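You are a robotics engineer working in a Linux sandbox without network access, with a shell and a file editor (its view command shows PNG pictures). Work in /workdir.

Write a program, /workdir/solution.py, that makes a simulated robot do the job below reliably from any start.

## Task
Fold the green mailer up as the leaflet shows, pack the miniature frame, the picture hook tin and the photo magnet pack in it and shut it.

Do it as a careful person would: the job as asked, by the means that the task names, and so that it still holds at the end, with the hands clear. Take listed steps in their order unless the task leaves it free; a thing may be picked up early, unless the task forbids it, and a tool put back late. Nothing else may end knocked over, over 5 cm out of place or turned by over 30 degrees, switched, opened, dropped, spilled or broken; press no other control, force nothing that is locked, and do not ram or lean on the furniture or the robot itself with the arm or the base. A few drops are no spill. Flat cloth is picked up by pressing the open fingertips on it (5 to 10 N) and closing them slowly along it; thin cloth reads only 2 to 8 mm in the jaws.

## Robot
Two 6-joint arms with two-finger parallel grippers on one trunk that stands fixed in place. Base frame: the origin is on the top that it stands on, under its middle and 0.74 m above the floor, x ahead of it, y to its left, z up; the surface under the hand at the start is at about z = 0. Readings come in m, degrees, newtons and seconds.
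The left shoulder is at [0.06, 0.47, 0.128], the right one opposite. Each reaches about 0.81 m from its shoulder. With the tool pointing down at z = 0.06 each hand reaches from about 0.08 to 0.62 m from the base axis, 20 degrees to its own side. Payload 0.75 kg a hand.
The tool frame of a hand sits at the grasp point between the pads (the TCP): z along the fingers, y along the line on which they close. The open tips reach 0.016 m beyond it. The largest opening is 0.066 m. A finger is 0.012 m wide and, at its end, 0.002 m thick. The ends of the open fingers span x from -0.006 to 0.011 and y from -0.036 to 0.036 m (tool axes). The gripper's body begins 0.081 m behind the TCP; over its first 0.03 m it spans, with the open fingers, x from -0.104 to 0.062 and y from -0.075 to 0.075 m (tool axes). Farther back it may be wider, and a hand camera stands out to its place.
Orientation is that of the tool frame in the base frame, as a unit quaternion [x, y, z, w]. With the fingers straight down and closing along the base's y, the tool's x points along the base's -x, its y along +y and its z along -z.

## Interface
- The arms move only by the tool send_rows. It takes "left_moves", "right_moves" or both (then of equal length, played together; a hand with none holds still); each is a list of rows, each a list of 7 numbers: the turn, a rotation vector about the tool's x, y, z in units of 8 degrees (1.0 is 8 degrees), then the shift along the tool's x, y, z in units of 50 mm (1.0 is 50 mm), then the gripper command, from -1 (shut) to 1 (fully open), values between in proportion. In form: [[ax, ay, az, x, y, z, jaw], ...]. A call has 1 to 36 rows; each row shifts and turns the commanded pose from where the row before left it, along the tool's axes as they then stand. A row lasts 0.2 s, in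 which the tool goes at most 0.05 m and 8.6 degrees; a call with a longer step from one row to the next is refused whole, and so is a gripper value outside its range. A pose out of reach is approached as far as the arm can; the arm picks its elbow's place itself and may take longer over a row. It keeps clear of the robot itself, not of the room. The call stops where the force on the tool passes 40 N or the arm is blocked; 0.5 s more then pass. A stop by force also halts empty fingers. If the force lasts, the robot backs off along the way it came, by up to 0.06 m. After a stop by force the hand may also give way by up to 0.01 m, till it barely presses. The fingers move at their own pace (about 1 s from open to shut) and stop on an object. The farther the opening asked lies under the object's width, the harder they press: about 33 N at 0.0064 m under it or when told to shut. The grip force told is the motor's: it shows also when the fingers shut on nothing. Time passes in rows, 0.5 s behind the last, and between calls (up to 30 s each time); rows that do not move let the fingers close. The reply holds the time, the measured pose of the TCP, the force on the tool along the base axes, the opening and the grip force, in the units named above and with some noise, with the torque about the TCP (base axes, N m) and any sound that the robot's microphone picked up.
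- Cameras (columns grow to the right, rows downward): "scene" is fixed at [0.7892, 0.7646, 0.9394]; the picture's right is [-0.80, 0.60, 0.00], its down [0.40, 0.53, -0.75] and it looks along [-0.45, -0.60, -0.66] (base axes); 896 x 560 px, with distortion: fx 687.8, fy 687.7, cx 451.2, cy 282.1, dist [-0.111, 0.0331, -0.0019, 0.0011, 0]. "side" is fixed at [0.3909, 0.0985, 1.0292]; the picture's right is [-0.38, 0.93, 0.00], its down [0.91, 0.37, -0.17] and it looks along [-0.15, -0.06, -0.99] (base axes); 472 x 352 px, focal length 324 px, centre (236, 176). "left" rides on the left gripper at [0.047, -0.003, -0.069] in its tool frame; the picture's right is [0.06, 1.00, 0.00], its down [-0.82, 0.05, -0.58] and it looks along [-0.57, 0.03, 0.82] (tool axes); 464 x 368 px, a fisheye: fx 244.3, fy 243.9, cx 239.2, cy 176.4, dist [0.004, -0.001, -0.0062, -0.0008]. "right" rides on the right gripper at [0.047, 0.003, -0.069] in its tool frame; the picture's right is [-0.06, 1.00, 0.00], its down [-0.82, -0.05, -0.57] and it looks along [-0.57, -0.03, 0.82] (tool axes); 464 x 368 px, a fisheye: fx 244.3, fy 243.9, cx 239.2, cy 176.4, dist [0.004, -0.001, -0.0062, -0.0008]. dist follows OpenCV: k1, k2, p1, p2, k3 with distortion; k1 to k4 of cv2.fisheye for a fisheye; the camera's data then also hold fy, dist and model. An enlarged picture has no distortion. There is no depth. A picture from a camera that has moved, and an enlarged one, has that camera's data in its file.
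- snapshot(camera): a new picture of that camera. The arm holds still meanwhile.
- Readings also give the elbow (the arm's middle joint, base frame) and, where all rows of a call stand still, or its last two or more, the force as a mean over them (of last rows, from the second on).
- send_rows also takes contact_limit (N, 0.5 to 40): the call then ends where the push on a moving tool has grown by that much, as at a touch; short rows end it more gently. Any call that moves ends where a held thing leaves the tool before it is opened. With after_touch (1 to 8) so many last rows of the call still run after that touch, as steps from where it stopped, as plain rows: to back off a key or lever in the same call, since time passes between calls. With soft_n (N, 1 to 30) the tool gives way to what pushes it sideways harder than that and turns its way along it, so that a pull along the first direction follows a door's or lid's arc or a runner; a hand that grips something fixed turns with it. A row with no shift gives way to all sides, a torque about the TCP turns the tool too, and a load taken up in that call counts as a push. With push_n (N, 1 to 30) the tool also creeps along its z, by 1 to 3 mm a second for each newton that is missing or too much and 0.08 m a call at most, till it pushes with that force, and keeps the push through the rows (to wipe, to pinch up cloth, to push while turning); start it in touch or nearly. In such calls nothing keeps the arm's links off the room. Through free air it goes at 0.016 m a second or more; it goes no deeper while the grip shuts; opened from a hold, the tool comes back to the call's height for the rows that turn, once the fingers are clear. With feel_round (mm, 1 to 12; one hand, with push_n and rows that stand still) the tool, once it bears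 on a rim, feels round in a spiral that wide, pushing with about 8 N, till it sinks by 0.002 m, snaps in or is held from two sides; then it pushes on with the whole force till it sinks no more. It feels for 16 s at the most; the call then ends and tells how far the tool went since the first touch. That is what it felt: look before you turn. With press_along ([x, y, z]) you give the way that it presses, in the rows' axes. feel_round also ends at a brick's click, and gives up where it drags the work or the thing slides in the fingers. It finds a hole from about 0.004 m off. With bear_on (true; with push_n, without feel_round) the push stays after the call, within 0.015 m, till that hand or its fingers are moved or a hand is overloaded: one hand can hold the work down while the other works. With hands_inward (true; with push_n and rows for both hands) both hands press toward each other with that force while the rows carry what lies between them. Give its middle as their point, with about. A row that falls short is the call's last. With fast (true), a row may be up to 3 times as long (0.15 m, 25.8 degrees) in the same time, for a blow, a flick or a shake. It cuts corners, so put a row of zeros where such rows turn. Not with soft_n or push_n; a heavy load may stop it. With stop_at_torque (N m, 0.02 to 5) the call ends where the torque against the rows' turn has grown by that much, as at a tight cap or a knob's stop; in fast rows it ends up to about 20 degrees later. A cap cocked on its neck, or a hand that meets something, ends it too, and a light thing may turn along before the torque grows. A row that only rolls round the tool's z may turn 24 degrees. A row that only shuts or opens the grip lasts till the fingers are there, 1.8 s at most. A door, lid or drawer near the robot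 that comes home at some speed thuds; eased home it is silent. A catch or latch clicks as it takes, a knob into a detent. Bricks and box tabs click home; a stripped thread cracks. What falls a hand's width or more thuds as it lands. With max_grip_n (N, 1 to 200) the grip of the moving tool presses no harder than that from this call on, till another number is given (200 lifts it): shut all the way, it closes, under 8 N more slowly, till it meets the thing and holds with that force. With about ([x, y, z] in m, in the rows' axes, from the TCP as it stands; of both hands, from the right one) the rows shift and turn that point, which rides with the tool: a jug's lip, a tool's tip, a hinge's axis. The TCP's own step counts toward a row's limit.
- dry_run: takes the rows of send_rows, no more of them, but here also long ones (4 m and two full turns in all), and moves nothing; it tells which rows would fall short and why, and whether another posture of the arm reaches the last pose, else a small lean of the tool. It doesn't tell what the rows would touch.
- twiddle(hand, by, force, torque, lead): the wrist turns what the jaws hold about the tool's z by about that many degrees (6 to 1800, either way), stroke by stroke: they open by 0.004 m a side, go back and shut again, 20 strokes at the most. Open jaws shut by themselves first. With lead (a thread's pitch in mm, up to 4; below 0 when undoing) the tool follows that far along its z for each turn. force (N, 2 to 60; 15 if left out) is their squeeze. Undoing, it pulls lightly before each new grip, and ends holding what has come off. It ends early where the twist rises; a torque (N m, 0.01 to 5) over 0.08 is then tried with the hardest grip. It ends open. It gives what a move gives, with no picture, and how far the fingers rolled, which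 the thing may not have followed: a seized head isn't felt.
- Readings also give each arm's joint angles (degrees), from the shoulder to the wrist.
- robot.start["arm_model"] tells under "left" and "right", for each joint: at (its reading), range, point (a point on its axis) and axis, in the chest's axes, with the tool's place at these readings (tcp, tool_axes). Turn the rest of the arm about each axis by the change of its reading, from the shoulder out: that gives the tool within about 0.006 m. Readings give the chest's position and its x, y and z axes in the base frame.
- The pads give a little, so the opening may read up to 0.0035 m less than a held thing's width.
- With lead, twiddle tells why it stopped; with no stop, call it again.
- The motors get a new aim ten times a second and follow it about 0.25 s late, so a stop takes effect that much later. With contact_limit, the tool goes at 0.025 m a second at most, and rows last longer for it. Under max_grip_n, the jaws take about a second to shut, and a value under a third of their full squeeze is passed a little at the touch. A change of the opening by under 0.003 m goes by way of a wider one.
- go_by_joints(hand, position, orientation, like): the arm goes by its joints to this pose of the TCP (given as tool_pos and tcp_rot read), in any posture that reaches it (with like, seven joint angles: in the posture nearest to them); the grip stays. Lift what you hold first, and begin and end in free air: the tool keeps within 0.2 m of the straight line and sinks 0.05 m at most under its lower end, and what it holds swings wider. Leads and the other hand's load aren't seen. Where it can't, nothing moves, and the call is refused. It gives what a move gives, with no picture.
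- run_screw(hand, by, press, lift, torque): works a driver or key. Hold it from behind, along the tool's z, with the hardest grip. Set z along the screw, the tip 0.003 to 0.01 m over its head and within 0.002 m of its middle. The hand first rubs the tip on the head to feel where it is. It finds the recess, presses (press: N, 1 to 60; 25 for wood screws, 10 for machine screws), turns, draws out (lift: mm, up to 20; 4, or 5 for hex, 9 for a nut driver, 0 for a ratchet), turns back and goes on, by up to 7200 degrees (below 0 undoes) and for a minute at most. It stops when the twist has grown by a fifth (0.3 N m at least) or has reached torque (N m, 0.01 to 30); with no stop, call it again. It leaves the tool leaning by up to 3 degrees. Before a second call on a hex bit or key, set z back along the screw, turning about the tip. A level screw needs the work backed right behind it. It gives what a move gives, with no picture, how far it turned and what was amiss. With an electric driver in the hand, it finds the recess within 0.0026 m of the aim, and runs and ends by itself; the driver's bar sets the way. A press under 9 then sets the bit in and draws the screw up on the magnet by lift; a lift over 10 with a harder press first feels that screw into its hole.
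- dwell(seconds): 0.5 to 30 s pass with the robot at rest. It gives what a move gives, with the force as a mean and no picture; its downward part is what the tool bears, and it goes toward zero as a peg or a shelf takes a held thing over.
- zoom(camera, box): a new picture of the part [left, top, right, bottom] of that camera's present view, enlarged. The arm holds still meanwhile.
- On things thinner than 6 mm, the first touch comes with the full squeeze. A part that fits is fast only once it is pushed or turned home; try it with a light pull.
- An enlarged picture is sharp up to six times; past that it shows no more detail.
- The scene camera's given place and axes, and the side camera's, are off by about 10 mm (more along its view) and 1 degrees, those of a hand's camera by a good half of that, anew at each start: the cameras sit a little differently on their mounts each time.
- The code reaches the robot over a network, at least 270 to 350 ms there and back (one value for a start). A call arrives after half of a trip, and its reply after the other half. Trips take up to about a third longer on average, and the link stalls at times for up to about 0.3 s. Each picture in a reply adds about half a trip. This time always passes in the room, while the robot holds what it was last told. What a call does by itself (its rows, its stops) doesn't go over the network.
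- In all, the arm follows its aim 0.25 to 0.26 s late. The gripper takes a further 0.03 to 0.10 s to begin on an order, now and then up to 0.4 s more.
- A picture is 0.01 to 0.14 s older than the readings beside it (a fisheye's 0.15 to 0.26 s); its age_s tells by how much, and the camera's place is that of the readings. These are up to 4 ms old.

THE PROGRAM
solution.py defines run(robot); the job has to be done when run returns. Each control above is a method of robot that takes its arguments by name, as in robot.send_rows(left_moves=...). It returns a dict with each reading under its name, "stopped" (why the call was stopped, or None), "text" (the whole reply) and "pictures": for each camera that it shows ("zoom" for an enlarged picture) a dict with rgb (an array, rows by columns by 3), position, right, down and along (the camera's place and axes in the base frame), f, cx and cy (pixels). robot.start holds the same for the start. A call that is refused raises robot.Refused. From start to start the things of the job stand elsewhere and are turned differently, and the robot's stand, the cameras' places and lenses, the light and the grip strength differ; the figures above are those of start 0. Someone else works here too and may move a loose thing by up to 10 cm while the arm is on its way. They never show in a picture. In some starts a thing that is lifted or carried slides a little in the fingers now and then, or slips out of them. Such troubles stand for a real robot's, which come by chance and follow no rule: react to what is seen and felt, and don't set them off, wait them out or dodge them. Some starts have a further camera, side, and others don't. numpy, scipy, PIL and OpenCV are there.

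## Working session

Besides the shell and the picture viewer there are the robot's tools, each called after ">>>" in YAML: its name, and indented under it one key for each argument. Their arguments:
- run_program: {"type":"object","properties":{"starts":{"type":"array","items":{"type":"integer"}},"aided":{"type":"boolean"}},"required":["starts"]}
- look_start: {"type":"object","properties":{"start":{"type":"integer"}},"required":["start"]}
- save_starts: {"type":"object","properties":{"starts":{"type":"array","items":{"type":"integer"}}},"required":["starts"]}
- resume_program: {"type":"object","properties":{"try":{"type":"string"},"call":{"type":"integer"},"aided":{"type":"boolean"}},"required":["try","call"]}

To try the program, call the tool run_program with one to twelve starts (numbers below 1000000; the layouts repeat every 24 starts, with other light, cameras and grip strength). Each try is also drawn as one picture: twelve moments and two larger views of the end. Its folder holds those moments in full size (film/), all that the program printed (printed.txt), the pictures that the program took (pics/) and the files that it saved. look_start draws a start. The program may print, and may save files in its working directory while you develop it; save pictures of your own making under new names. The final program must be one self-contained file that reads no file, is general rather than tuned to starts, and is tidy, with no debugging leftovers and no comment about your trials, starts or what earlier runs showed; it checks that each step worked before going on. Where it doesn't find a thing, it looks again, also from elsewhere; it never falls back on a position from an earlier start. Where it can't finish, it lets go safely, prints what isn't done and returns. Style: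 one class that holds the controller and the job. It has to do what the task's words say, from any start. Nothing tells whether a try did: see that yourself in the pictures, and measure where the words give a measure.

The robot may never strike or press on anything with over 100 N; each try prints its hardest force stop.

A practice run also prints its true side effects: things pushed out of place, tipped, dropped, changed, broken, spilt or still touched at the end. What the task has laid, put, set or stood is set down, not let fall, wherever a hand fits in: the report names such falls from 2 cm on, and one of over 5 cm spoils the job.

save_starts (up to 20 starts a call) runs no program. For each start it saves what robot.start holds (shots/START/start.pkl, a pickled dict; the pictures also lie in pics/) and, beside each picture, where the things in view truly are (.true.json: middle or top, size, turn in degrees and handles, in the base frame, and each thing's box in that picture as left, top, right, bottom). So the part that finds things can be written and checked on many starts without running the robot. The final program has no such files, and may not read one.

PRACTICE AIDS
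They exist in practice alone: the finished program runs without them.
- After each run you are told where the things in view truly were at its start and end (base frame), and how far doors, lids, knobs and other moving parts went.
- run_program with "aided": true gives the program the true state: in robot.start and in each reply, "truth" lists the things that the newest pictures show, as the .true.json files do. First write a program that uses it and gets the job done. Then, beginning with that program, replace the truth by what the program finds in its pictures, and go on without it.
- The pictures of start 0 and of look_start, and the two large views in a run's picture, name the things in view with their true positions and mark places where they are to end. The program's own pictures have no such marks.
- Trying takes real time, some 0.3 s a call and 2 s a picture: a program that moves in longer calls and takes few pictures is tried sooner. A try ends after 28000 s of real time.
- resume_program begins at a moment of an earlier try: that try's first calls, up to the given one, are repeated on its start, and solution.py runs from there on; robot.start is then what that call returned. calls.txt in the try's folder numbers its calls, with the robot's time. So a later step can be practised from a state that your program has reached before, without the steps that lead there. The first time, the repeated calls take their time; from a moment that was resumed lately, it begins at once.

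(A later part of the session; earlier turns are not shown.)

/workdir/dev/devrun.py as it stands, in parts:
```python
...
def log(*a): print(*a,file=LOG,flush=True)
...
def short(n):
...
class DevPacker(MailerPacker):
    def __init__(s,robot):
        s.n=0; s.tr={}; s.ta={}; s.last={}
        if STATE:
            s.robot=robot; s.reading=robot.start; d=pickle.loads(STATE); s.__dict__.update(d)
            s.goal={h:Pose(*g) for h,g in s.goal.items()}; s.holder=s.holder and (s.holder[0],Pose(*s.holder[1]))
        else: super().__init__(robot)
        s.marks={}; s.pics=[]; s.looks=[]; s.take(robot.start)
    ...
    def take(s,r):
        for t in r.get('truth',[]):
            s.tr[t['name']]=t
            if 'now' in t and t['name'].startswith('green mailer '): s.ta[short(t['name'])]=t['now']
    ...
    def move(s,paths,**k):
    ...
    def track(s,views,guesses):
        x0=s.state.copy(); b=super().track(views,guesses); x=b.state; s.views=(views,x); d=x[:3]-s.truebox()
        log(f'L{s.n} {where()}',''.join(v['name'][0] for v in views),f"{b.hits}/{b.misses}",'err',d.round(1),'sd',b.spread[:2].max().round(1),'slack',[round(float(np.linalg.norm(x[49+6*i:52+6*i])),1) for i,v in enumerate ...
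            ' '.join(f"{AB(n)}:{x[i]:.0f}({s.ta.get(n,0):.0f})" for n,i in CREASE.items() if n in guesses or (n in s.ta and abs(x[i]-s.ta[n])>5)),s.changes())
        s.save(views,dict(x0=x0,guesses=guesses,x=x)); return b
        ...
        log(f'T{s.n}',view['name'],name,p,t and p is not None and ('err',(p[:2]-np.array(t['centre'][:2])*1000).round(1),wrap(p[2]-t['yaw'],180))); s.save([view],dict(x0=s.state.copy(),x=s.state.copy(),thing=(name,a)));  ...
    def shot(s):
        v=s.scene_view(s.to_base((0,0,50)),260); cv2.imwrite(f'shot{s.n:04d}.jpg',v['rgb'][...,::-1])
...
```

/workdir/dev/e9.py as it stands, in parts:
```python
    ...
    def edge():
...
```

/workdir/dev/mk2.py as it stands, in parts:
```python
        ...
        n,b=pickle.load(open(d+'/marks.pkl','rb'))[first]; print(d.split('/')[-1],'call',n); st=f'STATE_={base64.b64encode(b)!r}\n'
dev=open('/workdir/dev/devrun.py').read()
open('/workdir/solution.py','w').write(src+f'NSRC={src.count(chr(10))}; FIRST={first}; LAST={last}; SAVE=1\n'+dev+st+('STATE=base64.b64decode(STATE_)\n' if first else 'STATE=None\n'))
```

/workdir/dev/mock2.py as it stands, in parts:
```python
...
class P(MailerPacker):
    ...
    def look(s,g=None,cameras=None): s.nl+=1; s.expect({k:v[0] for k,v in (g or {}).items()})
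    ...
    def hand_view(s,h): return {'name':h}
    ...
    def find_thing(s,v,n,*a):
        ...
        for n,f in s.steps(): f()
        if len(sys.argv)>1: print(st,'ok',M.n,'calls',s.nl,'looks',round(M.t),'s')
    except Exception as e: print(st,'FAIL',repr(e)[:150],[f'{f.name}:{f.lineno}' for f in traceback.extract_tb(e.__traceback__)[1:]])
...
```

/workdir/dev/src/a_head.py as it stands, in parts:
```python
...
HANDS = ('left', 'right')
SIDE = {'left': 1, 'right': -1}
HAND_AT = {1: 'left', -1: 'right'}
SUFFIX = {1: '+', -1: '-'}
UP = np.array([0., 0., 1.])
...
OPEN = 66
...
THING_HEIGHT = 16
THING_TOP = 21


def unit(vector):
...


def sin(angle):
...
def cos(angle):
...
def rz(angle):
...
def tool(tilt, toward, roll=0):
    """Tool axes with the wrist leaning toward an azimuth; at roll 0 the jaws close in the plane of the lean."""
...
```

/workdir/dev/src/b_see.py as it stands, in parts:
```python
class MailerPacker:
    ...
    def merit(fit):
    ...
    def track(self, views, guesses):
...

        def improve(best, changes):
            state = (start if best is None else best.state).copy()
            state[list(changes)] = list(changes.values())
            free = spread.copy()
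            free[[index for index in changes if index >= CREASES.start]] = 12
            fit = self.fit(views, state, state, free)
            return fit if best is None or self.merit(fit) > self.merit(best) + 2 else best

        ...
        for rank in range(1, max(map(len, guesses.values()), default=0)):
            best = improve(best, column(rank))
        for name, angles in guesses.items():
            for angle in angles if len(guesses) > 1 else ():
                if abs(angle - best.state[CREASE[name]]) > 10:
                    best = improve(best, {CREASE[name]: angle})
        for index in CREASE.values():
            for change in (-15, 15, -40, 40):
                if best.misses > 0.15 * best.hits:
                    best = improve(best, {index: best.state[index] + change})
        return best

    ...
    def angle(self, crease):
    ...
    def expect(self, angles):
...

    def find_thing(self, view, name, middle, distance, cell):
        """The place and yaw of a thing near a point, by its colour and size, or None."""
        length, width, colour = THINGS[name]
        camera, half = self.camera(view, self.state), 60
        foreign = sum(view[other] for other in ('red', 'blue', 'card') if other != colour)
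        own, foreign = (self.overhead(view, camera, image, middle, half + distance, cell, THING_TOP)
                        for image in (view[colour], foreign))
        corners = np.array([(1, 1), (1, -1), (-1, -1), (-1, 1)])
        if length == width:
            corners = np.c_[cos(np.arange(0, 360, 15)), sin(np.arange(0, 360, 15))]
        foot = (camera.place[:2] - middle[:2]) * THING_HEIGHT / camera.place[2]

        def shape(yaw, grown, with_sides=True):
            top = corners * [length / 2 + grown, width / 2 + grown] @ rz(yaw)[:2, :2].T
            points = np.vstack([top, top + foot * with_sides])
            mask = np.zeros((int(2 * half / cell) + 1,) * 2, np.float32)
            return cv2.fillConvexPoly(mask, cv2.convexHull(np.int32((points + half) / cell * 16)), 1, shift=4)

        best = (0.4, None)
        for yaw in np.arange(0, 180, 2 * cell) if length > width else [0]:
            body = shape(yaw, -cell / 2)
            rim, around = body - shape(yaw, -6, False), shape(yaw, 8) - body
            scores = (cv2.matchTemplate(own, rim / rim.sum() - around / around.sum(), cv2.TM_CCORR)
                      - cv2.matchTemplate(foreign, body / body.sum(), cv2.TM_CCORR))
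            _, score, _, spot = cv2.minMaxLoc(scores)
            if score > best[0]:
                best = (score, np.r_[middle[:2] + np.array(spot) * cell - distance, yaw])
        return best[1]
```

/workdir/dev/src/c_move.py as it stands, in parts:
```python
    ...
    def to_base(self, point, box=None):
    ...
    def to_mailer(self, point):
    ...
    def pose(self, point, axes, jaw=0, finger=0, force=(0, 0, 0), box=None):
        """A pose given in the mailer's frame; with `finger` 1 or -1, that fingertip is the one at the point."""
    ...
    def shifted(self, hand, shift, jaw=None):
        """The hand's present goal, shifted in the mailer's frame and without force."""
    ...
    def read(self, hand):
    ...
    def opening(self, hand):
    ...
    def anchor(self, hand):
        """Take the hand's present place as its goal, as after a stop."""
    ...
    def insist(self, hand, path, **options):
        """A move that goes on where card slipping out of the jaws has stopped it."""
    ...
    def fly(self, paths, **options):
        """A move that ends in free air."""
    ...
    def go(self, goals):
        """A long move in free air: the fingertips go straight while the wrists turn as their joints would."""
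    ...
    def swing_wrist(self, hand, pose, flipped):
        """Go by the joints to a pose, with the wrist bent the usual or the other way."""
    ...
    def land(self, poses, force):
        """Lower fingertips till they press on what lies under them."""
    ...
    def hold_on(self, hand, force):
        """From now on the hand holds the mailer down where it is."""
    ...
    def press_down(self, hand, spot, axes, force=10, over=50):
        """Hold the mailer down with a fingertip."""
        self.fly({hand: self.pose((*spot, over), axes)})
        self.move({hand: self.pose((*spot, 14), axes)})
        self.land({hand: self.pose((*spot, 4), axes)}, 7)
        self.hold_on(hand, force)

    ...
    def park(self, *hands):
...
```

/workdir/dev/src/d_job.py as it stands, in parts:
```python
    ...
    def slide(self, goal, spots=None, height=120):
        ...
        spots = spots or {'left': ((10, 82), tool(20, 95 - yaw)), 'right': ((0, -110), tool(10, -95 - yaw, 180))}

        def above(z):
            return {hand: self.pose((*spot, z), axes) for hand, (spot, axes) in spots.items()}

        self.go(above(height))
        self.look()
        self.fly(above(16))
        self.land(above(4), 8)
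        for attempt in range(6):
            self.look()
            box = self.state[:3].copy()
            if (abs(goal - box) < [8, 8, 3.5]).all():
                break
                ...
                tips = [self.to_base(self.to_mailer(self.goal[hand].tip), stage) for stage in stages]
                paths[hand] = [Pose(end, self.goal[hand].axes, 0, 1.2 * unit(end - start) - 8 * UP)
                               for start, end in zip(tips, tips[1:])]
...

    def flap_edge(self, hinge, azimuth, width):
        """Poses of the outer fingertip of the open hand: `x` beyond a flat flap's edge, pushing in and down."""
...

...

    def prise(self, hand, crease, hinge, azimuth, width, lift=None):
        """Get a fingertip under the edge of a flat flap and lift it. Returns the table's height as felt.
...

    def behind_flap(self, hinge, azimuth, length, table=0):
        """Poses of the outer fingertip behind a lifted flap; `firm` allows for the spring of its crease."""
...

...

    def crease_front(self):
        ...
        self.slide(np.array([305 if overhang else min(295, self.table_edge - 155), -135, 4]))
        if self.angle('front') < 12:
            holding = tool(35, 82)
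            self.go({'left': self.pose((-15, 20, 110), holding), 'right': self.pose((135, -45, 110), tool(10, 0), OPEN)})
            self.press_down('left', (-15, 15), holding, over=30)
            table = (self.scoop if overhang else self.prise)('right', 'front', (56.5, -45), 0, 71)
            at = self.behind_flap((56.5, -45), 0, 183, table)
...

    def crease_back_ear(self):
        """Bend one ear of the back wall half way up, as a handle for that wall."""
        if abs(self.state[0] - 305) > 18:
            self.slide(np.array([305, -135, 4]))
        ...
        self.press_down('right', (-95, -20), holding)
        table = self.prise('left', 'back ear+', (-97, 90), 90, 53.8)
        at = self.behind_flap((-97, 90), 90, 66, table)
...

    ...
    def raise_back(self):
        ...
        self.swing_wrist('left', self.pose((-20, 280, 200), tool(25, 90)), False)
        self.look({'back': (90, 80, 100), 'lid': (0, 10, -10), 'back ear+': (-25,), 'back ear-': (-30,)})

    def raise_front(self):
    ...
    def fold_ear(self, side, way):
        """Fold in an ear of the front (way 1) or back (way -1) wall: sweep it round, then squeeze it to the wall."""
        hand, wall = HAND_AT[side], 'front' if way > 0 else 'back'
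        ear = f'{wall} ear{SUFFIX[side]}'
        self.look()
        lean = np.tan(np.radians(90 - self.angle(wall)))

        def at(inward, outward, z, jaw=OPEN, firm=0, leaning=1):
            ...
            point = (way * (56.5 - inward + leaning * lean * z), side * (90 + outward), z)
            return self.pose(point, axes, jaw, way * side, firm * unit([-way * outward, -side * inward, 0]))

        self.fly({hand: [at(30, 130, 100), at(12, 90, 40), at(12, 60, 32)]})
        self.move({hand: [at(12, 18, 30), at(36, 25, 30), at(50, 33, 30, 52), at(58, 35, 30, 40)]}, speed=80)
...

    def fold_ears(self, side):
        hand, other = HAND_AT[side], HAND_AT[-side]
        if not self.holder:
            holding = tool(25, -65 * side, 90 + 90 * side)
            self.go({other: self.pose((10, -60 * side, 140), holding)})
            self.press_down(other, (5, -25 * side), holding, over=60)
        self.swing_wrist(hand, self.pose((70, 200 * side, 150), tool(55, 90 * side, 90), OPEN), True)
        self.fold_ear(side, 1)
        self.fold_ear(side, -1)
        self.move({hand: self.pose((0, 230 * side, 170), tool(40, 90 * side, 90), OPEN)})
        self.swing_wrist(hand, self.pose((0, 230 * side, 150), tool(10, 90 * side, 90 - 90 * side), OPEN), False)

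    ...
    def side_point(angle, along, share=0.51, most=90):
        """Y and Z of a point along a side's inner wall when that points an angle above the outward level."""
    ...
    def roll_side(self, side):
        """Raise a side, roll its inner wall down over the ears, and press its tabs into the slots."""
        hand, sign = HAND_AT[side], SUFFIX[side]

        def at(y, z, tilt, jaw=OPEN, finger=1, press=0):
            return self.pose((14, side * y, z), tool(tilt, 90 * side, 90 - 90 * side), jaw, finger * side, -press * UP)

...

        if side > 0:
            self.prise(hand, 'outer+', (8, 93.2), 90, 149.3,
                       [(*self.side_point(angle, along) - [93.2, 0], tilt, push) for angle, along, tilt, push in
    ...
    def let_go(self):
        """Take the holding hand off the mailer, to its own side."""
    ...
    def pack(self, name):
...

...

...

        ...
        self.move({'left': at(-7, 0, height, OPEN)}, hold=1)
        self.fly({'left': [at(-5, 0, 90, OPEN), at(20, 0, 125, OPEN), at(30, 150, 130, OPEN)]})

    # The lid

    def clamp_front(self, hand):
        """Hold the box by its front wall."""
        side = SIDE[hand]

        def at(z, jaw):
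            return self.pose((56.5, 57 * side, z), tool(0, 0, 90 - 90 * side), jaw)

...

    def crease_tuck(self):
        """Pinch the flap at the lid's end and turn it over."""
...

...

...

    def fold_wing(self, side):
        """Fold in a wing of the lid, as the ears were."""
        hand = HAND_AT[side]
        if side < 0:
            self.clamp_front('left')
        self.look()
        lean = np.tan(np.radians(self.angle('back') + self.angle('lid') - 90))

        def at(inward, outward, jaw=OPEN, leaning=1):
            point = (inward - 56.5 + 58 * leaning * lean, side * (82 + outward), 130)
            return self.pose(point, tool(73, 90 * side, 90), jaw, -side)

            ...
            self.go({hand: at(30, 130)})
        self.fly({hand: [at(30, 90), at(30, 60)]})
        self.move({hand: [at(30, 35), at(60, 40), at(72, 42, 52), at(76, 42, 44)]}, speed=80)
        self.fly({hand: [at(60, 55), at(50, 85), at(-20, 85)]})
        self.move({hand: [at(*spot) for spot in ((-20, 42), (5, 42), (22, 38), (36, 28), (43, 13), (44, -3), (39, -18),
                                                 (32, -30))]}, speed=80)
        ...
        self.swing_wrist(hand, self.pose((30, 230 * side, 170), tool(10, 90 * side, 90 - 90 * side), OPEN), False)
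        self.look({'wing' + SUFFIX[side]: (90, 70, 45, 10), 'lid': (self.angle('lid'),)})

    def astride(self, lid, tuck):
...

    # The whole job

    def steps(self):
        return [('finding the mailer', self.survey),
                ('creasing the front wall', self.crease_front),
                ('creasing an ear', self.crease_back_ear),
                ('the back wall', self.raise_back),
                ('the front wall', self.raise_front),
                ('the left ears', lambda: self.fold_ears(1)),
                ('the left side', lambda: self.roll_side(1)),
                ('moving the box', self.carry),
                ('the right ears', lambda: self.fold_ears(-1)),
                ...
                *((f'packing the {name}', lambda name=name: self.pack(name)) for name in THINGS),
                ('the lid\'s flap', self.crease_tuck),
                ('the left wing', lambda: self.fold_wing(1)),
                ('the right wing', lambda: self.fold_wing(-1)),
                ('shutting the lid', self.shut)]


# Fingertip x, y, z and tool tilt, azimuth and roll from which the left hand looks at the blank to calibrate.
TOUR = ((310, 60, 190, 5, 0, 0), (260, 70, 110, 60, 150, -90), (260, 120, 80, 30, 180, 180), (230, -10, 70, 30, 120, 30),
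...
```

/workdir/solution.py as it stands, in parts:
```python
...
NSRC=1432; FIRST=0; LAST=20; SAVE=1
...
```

View /tmp/m.jpg

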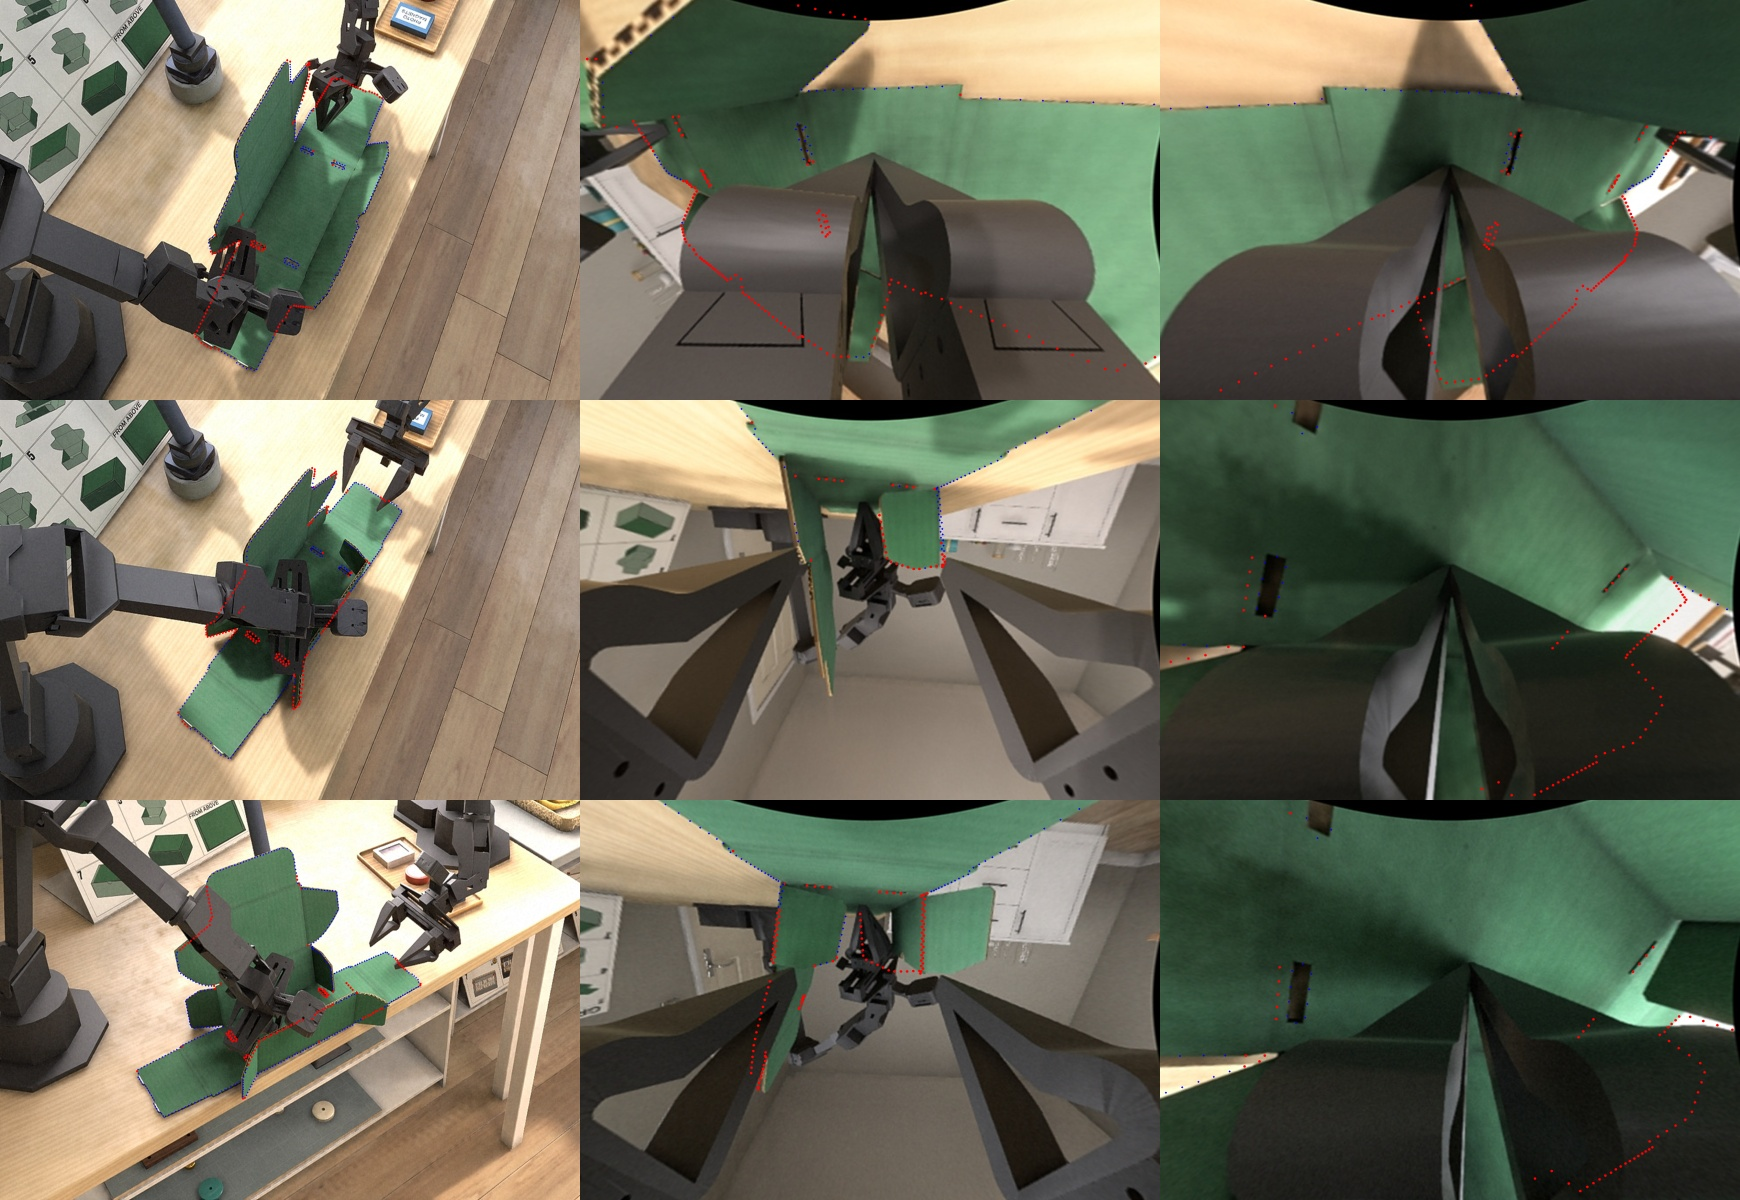

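```bash
cd /workdir; cat > dev/ed.py <<'E'
A,B,C,D,E=[f'/workdir/dev/src/{x}.py' for x in('a_head','b_see','c_move','d_job','e_run')]
def sub(f,a,b,n=1):
    s=open(f).read(); assert s.count(a)==n,(f,a,s.count(a)); open(f,'w').write(s.replace(a,b))
def between(f,a,b,new):
    s=open(f).read(); assert s.count(a)==1,(a,s.count(a)); i=s.index(a); j=s.index(b,i+1) if b else len(s); open(f,'w').write(s[:i]+new+s[j:])
E
python3 - <<'E'
exec(open('/workdir/dev/ed.py').read())
sub(B,"def improve(best, changes):","def improve(best, changes, margin=2):")
sub(B,"self.merit(best) + 2 else","self.merit(best) + margin else")
sub(B,"""                if best.misses > 0.15 * best.hits:
                    best = improve(best, {index: best.state[index] + change})""","""                if best.misses > 0.2 * best.hits:
                    best = improve(best, {index: best.state[index] + change}, 12)""")
sub(C,"self.land({hand: self.pose((*spot, 4), axes)}, 7)","self.land({hand: self.pose((*spot, 5), axes)}, 7)")
sub(D,"self.land(above(4), 8)","self.land(above(6), 6)")
sub(D,"1.2 * unit(end - start) - 8 * UP)","1.2 * unit(end - start) - 7 * UP)")
between(D,"    def flap_edge(self","    def behind_flap",'''    def lift_flap(self, hand, creases, hinge, azimuth, edge, overhang=False):
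        """Get the outer fingertip of the open hand under a flap and lift it. Returns the table's height as felt.

        `edge(slope, less)` gives the distance from the hinge and the height of a point short of the flap's end.
        Where the flap lies flat on the table, a first push and lift leaves its edge a little raised, and a second,
        more slanted push goes under it.
        """
        outward, width = rz(azimuth)[:, 0], edge(0, 0)[0]
        press, table = 0, 0 if overhang else 2

        def at(x, z, tilt, push=0, press=0):
            return self.pose([*hinge, 0] + x * outward + z * UP, tool(tilt, azimuth), OPEN, 1,
                             -push * outward - press * UP)

        def fingertip():
            here = self.here(hand)
            point = self.to_mailer(here.tip + here.axes[:, 1] * OPEN / 2) - [*hinge, 0]
            return point @ outward, point[2]

        def push_in(tilt, push):
            nonlocal press, table
            self.move({hand: [at(width + 5, 18, tilt), at(width + 4, 10, tilt)]})
            self.land({hand: at(width + 4, table - 1, tilt)}, 3)
            start, table = fingertip()
            self.move({hand: [at(x, table, tilt, force, press) for x, force in
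                              ((start, 0), (width, 2), (width, push), (width, push))]}, speed=20, steady=True)
            end, height = fingertip()
            if height > table + 1.6:
                press += 3
            elif end > width + 3 and start - end < 3:
                press -= 3
                self.move({hand: [at(width, table, tilt, push, press)] * 2}, steady=True)

        def guesses(*slopes):
            shares = (1,) if len(creases) == 1 else (0.5, 0.25, 0.25)
            return {crease: [share * slope for slope in slopes] for crease, share in zip(creases, shares)}

        self.fly({hand: [at(width + 12, 110, 10), at(width + 12, 45, 10)]})
        for attempt in range(6):
            self.look(guesses(0, 12, 25) if attempt else None)
            slope = max(0, sum(map(self.angle, creases)))
            x, z = edge(slope, 0)
            low, depth = max(z - 12, -10 if overhang else table + 2), 0
            if z - low > 3:
                depth = 1 + 0.35 * (z - low)
                self.move({hand: [at(x + 12, z + 20, 22), at(x + 11, low, 22)]})
                self.move({hand: [at(x - depth + 1, low, 22, 2), at(x - depth, low, 22, 3)]}, speed=40, hold=1)
            else:
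                push_in(8, 5)
                self.move({hand: at(width, table + 16, 8)}, speed=100, steady=True)
                push_in(20, 4.5)
            self.move({hand: [at(*edge(angle, max(less, depth)) + [0, table], tilt, push) for angle, less, tilt, push in
                              ((13, 0, 20, 4), (28, 1, 23, 3), (44, 5, 26, 2.5), (62, 13, 27, 2))
                              if angle > min(slope, 50)]}, speed=80)
            self.look(guesses(62, 45, 20, 0))
            if sum(map(self.angle, creases)) > 35:
                return table
            self.fly({hand: [self.shifted(hand, 25 * outward), at(width + 12, 45, 10)]})
        raise RuntimeError(f'the {creases[0]} flap did not come up')

    @staticmethod
    def plain_edge(width):
        return lambda slope, less: (width - less) * np.array([cos(slope), sin(slope)])

''')
sub(D,"""        if self.angle('front') < 12:
""","""        if self.angle('front') < 30:
""")
sub(D,"table = (self.scoop if overhang else self.prise)('right', 'front', (56.5, -45), 0, 71)","table = self.lift_flap('right', ['front'], (56.5, -45), 0, self.plain_edge(71), overhang)")
sub(D,"table = self.prise('left', 'back ear+', (-97, 90), 90, 53.8)","table = self.lift_flap('left', ['back ear+'], (-97, 90), 90, self.plain_edge(53.8))")
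sub(D,"if abs(self.state[0] - 305) > 18:","if abs(self.state[0] - 305) > 22:")
between(D,"            self.prise(hand, 'outer+'","        else:","""            self.lift_flap(hand, ['outer+', 'top+', 'inner+'], (8, 93.2), 90,
                           lambda slope, less: self.side_point(slope, 71.3 - less) - [93.2, 0])
""")
sub(D,"return self.pose(point, axes, jaw, way * side, firm","return self.pose(point, axes, jaw, -way * side, firm")
sub(D,"tool(73, 90 * side, 90), jaw, -side)","tool(73, 90 * side, 90), jaw, side)")
between(D,"        self.fly({hand: [at(30, 130, 100)","    def fold_ears","""        self.fly({hand: [at(30, 130, 100), at(12, 90, 40)]})
        if self.angle(ear) < 15:
            self.fly({hand: at(12, 60, 32)})
            self.move({hand: [at(12, 18, 30), at(36, 25, 30), at(50, 33, 30, 52), at(58, 35, 30, 40)]}, speed=80)
            self.fly({hand: [at(45, 45, 30), at(40, 72, 34)]})
        self.fly({hand: at(-28, 72, 34)})
        self.move({hand: [at(-28, 35, 30), at(-5, 35, 30), at(10, 32, 30, firm=0.3), at(24, 24, 30, firm=0.6),
                          at(33, 12, 32, firm=0.8), at(37, -2, 36, firm=1), at(36, -16, 41, firm=1),
                          at(32, -27, 44, firm=1)]}, speed=80)
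        self.move({hand: [at(20, -27, 44, 40, 0, 0.6), at(8, -27, 44, 16, 0, 0.3), at(5, -27, 44, 4, 0, 0)]},
                  speed=40, hold=2)
        self.fly({hand: [at(23, -27, 44, 20, 0, 0), *(at(43, y, 44, 40, 0, 0) for y in (-27, -27, -3, 45)),
                         at(43, 90, 60, OPEN, 0, 0)]}, speed=100)
        self.look({ear: (90, 70, 45, 10, -30), wall: (90,)})

""")
sub(D,"""            holding = tool(25, -65 * side, 90 + 90 * side)
            self.go({other: self.pose((10, -60 * side, 140), holding)})
            self.press_down(other, (5, -25 * side), holding, over=60)
""","""            holding = tool(15, -60 * side, 90 + 90 * side)
            self.go({other: self.pose((15, -60 * side, 140), holding)})
            self.press_down(other, (6, -46 * side), holding, over=60)
""")
sub(D,"""        self.fold_ear(side, 1)
        self.fold_ear(side, -1)
""","""        for way, wall in ((1, 'front'), (-1, 'back')):
            self.repeat(lambda: self.fold_ear(side, way), lambda: self.angle(f'{wall} ear{SUFFIX[side]}') > 70,
                        f'an ear of the {wall} wall did not stay in')
""")
sub(D,"""        ear = f'{wall} ear{SUFFIX[side]}'
        self.look()
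""","""        ear = f'{wall} ear{SUFFIX[side]}'
""")
sub(D,"""tool(55, 90 * side, 90), OPEN), True)
""","""tool(55, 90 * side, 90), OPEN), True)
        self.look()
""")
sub(D,"""    # The whole job
""",'''    # The whole job

    @staticmethod
    def repeat(action, done, complaint):
        """Do something till it is seen to be done, three times at most."""
        for _ in range(3):
            if not done():
                action()
        if not done():
            raise RuntimeError(complaint)
''')
sub(D,"self.look({'back': (90, 80, 100), 'lid': (0, 10, -10), 'back ear+': (-25,), 'back ear-': (-30,)})","""self.look({'back': (90, 80, 100), 'lid': (0, 10, -10), 'back ear+': (-25,), 'back ear-': (-30,)})
        self.expect({'wing+': 0.1, 'wing-': 0.1})""")
s=open(D).read(); i=s.index("# Fingertip x, y, z and tool tilt"); tail=s[i:]; open(D,'w').write(s[:i].rstrip()+'\n')
sub(A,"THING_TOP = 21\n","THING_TOP = 21\n\n"+tail.rstrip()+'\n')
F='/workdir/dev/devrun.py'
sub(F,"""        for t in r.get('truth',[]):
""","""        if 'truth' in r: s.fresh=(s.fresh if 'pictures' in r and r['pictures'] and s.n-s.lastpic==1 else set())|{short(t['name']) for t in r['truth'] if 'now' in t and t['name'].startswith('green mailer ')}
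        if r.get('pictures'): s.lastpic=s.n
        for t in r.get('truth',[]):
""")
sub(F,"s.n=0; s.tr={}","s.fresh=set(); s.lastpic=-9; s.n=0; s.tr={}")
sub(F,"({s.ta.get(n,0):.0f})\"","({s.ta.get(n,0):.0f}{'' if n in s.fresh else '?'})\"")
sub(F,"(n in s.ta and abs","(n in s.fresh and abs")
sub(F,'f"{b.hits}/{b.misses}"','f"{b.hits}/{b.misses}/{b.stray}"')
E
python3 dev/mock2.py 2 5 14 18 2>&1 | cut -c1-200
```

```text
2 ok 287 calls 48 looks 643 s
5 ok 287 calls 48 looks 651 s
14 ok 287 calls 48 looks 653 s
18 ok 282 calls 48 looks 641 s
raise_back:1084 r rmin 3 2:168 5:168 14:168
raise_back:1094 l q5 4 2:13 5:13 14:13 18:14
fold_ears:1169 repeat:1427 fold_ear:1145 r rmin 4 18:163 2:167 5:167 14:167
fold_ears:1169 repeat:1427 fold_ear:1150 r rmin 4 18:149 2:153 5:153 14:153
fold_ears:1169 repeat:1427 fold_ear:1151 r rmin 4 18:165 2:168 5:168 14:168
fold_wing:1362 l rmin 4 18:163 2:168 5:168 14:168
fold_wing:1365 l rmin 4 18:135 2:139 5:139 14:139
fold_wing:1366 l rmin 4 18:155 2:158 5:158 14:158
fold_wing:1365 r rmin 4 18:142 2:146 5:146 14:146
fold_wing:1366 r rmin 4 18:162 2:165 5:165 14:165
fold_wing:1363 l rmin 1 18:174
```

```bash
cd /workdir; python3 - <<'E'
exec(open('/workdir/dev/ed.py').read())
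sub(D,"at(50, 85), at(-20, 85)]","at(50, 74), at(-16, 72)]")
sub(D,"((-20, 42), (5, 42)","((-18, 42), (5, 42)")
sub(D,"at(45, 45, 30), at(40, 72, 34)]","at(45, 45, 30), at(40, 68, 34)]")
sub(D,"at(-28, 72, 34)","at(-24, 67, 34)")
sub(D,"at(-28, 35, 30)","at(-25, 35, 30)")
# holders
between(D,"    def fold_ears(self","        self.swing_wrist(hand, self.pose((70",'''    def hold_for(self, side):
        """Have the other hand hold the box: the right one on its base, or the left one by the finished side."""
        if self.holder:
            return
        if side > 0:
            holding = tool(15, -60, 180)
            self.go({'right': self.pose((15, -60, 140), holding)})
            self.press_down('right', (6, -46), holding, over=60)
        else:
            self.clamp('left', (14, 90), tool(0, 90), 30, 22)

    def clamp(self, hand, spot, axes, jaw, height):
        """Hold the box by a wall."""
        def at(z, jaw):
            return self.pose((*spot, z), axes, jaw)

        self.go({hand: at(125, jaw)})
        self.look()
        self.fly({hand: at(90, jaw)})
        self.move({hand: at(height, jaw)}, speed=100)
        self.insist(hand, [at(height, 0)], hold=3, steady=True)
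        self.move({hand: at(height, 0)._replace(force=-6 * UP)}, steady=True)
        self.hold_on(hand, 6)

    def fold_ears(self, side):
        hand = HAND_AT[side]
        self.hold_for(side)
''')
sub(D,"""        hand, sign = HAND_AT[side], SUFFIX[side]

        def at(y, z""","""        hand, sign = HAND_AT[side], SUFFIX[side]
        self.hold_for(side)

        def at(y, z""")
sub(D,"""        self.look()
        box, here = self.state[:3].copy(), self.here('left')""","""        self.hold_for(-1)
        self.look()
        box, here = self.state[:3].copy(), self.here('left')""")
between(D,"    def clamp_front","    def crease_tuck",'''    def clamp_front(self, hand):
        if not self.holder or self.holder[0] != hand:
            self.let_go()
            self.clamp(hand, (56.5, 57 * SIDE[hand]), tool(0, 0, 90 - 90 * SIDE[hand]), 24, 38)

''')
sub(D,"""        if side < 0:
            self.clamp_front('left')
""","""        self.clamp_front(HAND_AT[-side])
""")
sub(D,"""        self.fly({hand: [at(30, 90), at(30, 60)]})
        self.move({hand: [at(30, 35), at(60, 40), at(72, 42, 52), at(76, 42, 44)]}, speed=80)
        self.fly({hand: [at(60, 55), at(50, 74), at(-16, 72)]})
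""","""        self.fly({hand: at(30, 85)})
        if self.angle(wing) < 15:
            self.move({hand: [at(30, 60), at(30, 35), at(60, 40), at(72, 42, 52), at(76, 42, 44)]}, speed=80)
            self.fly({hand: [at(60, 55), at(50, 74)]})
        self.fly({hand: at(-16, 72)})
""")
sub(D,"""        hand = HAND_AT[side]
        self.clamp_front(HAND""","""        hand, wing = HAND_AT[side], 'wing' + SUFFIX[side]
        self.clamp_front(HAND""")
sub(D,"""        self.look({'wing' + SUFFIX[side]: (90, 70, 45, 10), 'lid': (self.angle('lid'),)})
""","""        self.look({wing: (90, 70, 45, 10), 'lid': (self.angle('lid'),)})
""")
sub(D,"""                ('the left wing', lambda: self.fold_wing(1)),
                ('the right wing', lambda: self.fold_wing(-1)),
""","""                ('the left wing', lambda: self.fold_in('wing+', lambda: self.fold_wing(1))),
                ('the right wing', lambda: self.fold_in('wing-', lambda: self.fold_wing(-1))),
""")
between(D,"    @staticmethod\n    def repeat","    def steps",'''    def fold_in(self, crease, action, angle=70):
        """Work on a crease till it is seen to stay at an angle or more, three times at most."""
        for _ in range(3):
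            if self.angle(crease) < angle:
                action()
        if self.angle(crease) < angle:
            raise RuntimeError(f'the {crease} crease did not stay folded')

    def clear_hands(self):
        """Let go, draw each hand back along its fingers, and take it away to its own side."""
        self.holder = None
        for hand in HANDS:
            self.anchor(hand)
            here = self.goal[hand]._replace(jaw=min(OPEN, self.opening(hand) + 14))
            self.move({hand: here}, hold=2, steady=True)
            self.goal[hand] = here
        for hand in HANDS:
            here, side = self.goal[hand], SIDE[hand]
            x, y, z = self.to_mailer(here.tip - 80 * here.axes[:, 2] * (here.tip[2] < 160))
            spots = (x, y, z), (max(x, 20), side * max(side * y, 190), max(z, 150))
            self.fly({hand: [here._replace(tip=self.to_base(spot)) for spot in spots]}, speed=120)
            if self.aimed[hand][4] < 0:
                self.swing_wrist(hand, self.pose((30, 230 * side, 180), tool(10, 90)), False)
            self.park(hand)

    def attempt(self, name, step, tries=2):
        """Do a step; when it goes wrong, clear the hands, see how things stand, and begin it again."""
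        for number in range(tries):
            try:
                if number and self.table_edge:
                    self.look()
                return step()
            except RuntimeError as trouble:
                self.trouble = trouble  #DEV
                self.clear_hands()
                if number == tries - 1:
                    raise RuntimeError(f'{name}: {trouble}') from trouble

''')
sub(D,"""            self.repeat(lambda: self.fold_ear(side, way), lambda: self.angle(f'{wall} ear{SUFFIX[side]}') > 70,
                        f'an ear of the {wall} wall did not stay in')
""","""            self.fold_in(f'{wall} ear{SUFFIX[side]}', lambda: self.fold_ear(side, way))
""")
sub(D,"('the lid\\'s flap', self.crease_tuck),","('the flap of the lid', lambda: self.fold_in('tuck', self.crease_tuck, 40)),")
sub(D,"""        self.fly({'left': [at(-5, 0, 90, OPEN), at(20, 0, 125, OPEN), at(30, 150, 130, OPEN)]})
""","""        self.fly({'left': [at(-5, 0, 90, OPEN), at(15, 0, 125, OPEN)]})
        self.find_thing(self.hand_view('left'), name, self.to_base((0, 0, 0)), 70, 1, height + 12)
        self.fly({'left': at(30, 150, 130, OPEN)})
""")
sub(B,"def find_thing(self, view, name, middle, distance, cell):","def find_thing(self, view, name, middle, distance, cell, top=THING_TOP):")
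sub(B,"cell, THING_TOP)","cell, top)")
sub(B,"""            top = corners * [length / 2 + grown, width / 2 + grown] @ rz(yaw)[:2, :2].T
            points = np.vstack([top, top + foot * with_sides])""","""            face = corners * [length / 2 + grown, width / 2 + grown] @ rz(yaw)[:2, :2].T
            points = np.vstack([face, face + foot * with_sides])""")
F='/workdir/dev/devrun.py'
sub(F,"    def shot(s):","""    def clear_hands(s):
        e=s.__dict__.pop('trouble',None); log('TROUBLE',repr(e)[:200],e and [f'{f.name}:{f.lineno}' for f in traceback.extract_tb(e.__traceback__)[1:] if f.lineno<NSRC]); s.shot(); super().clear_hands()
    def shot(s):""")
sub('dev/mock2.py',"        if len(sys.argv)>1: print","        s.clear_hands()\n        if len(sys.argv)>1: print")
E
python3 dev/mock2.py 2 5 14 18 2>&1 | cut -c1-200; python3 dev/mk2.py 0 16
```

```text
2 ok 298 calls 48 looks 656 s
5 ok 298 calls 48 looks 665 s
14 ok 298 calls 48 looks 666 s
18 ok 293 calls 48 looks 655 s
raise_back:1084 r rmin 3 2:168 5:168 14:168
raise_back:1094 l q5 4 2:13 5:13 14:13 18:14
fold_ears:1190 fold_in:1440 fold_ear:1145 r rmin 4 18:163 2:167 5:167 14:167
fold_ears:1190 fold_in:1440 fold_ear:1150 r rmin 4 18:156 2:159 5:159 14:159
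fold_ears:1190 fold_in:1440 fold_ear:1151 r rmin 4 18:169 2:173 5:173 14:173
fold_in:1440 fold_wing:1374 l rmin 4 18:163 2:168 5:168 14:168
fold_in:1440 fold_wing:1379 l rmin 4 18:152 2:156 5:156 14:156
fold_in:1440 fold_wing:1380 l rmin 4 18:167 2:170 5:170 14:170
fold_in:1440 fold_wing:1379 r rmin 4 18:159 2:163 5:163 14:163
fold_in:1440 fold_wing:1380 r rmin 1 18:174
```

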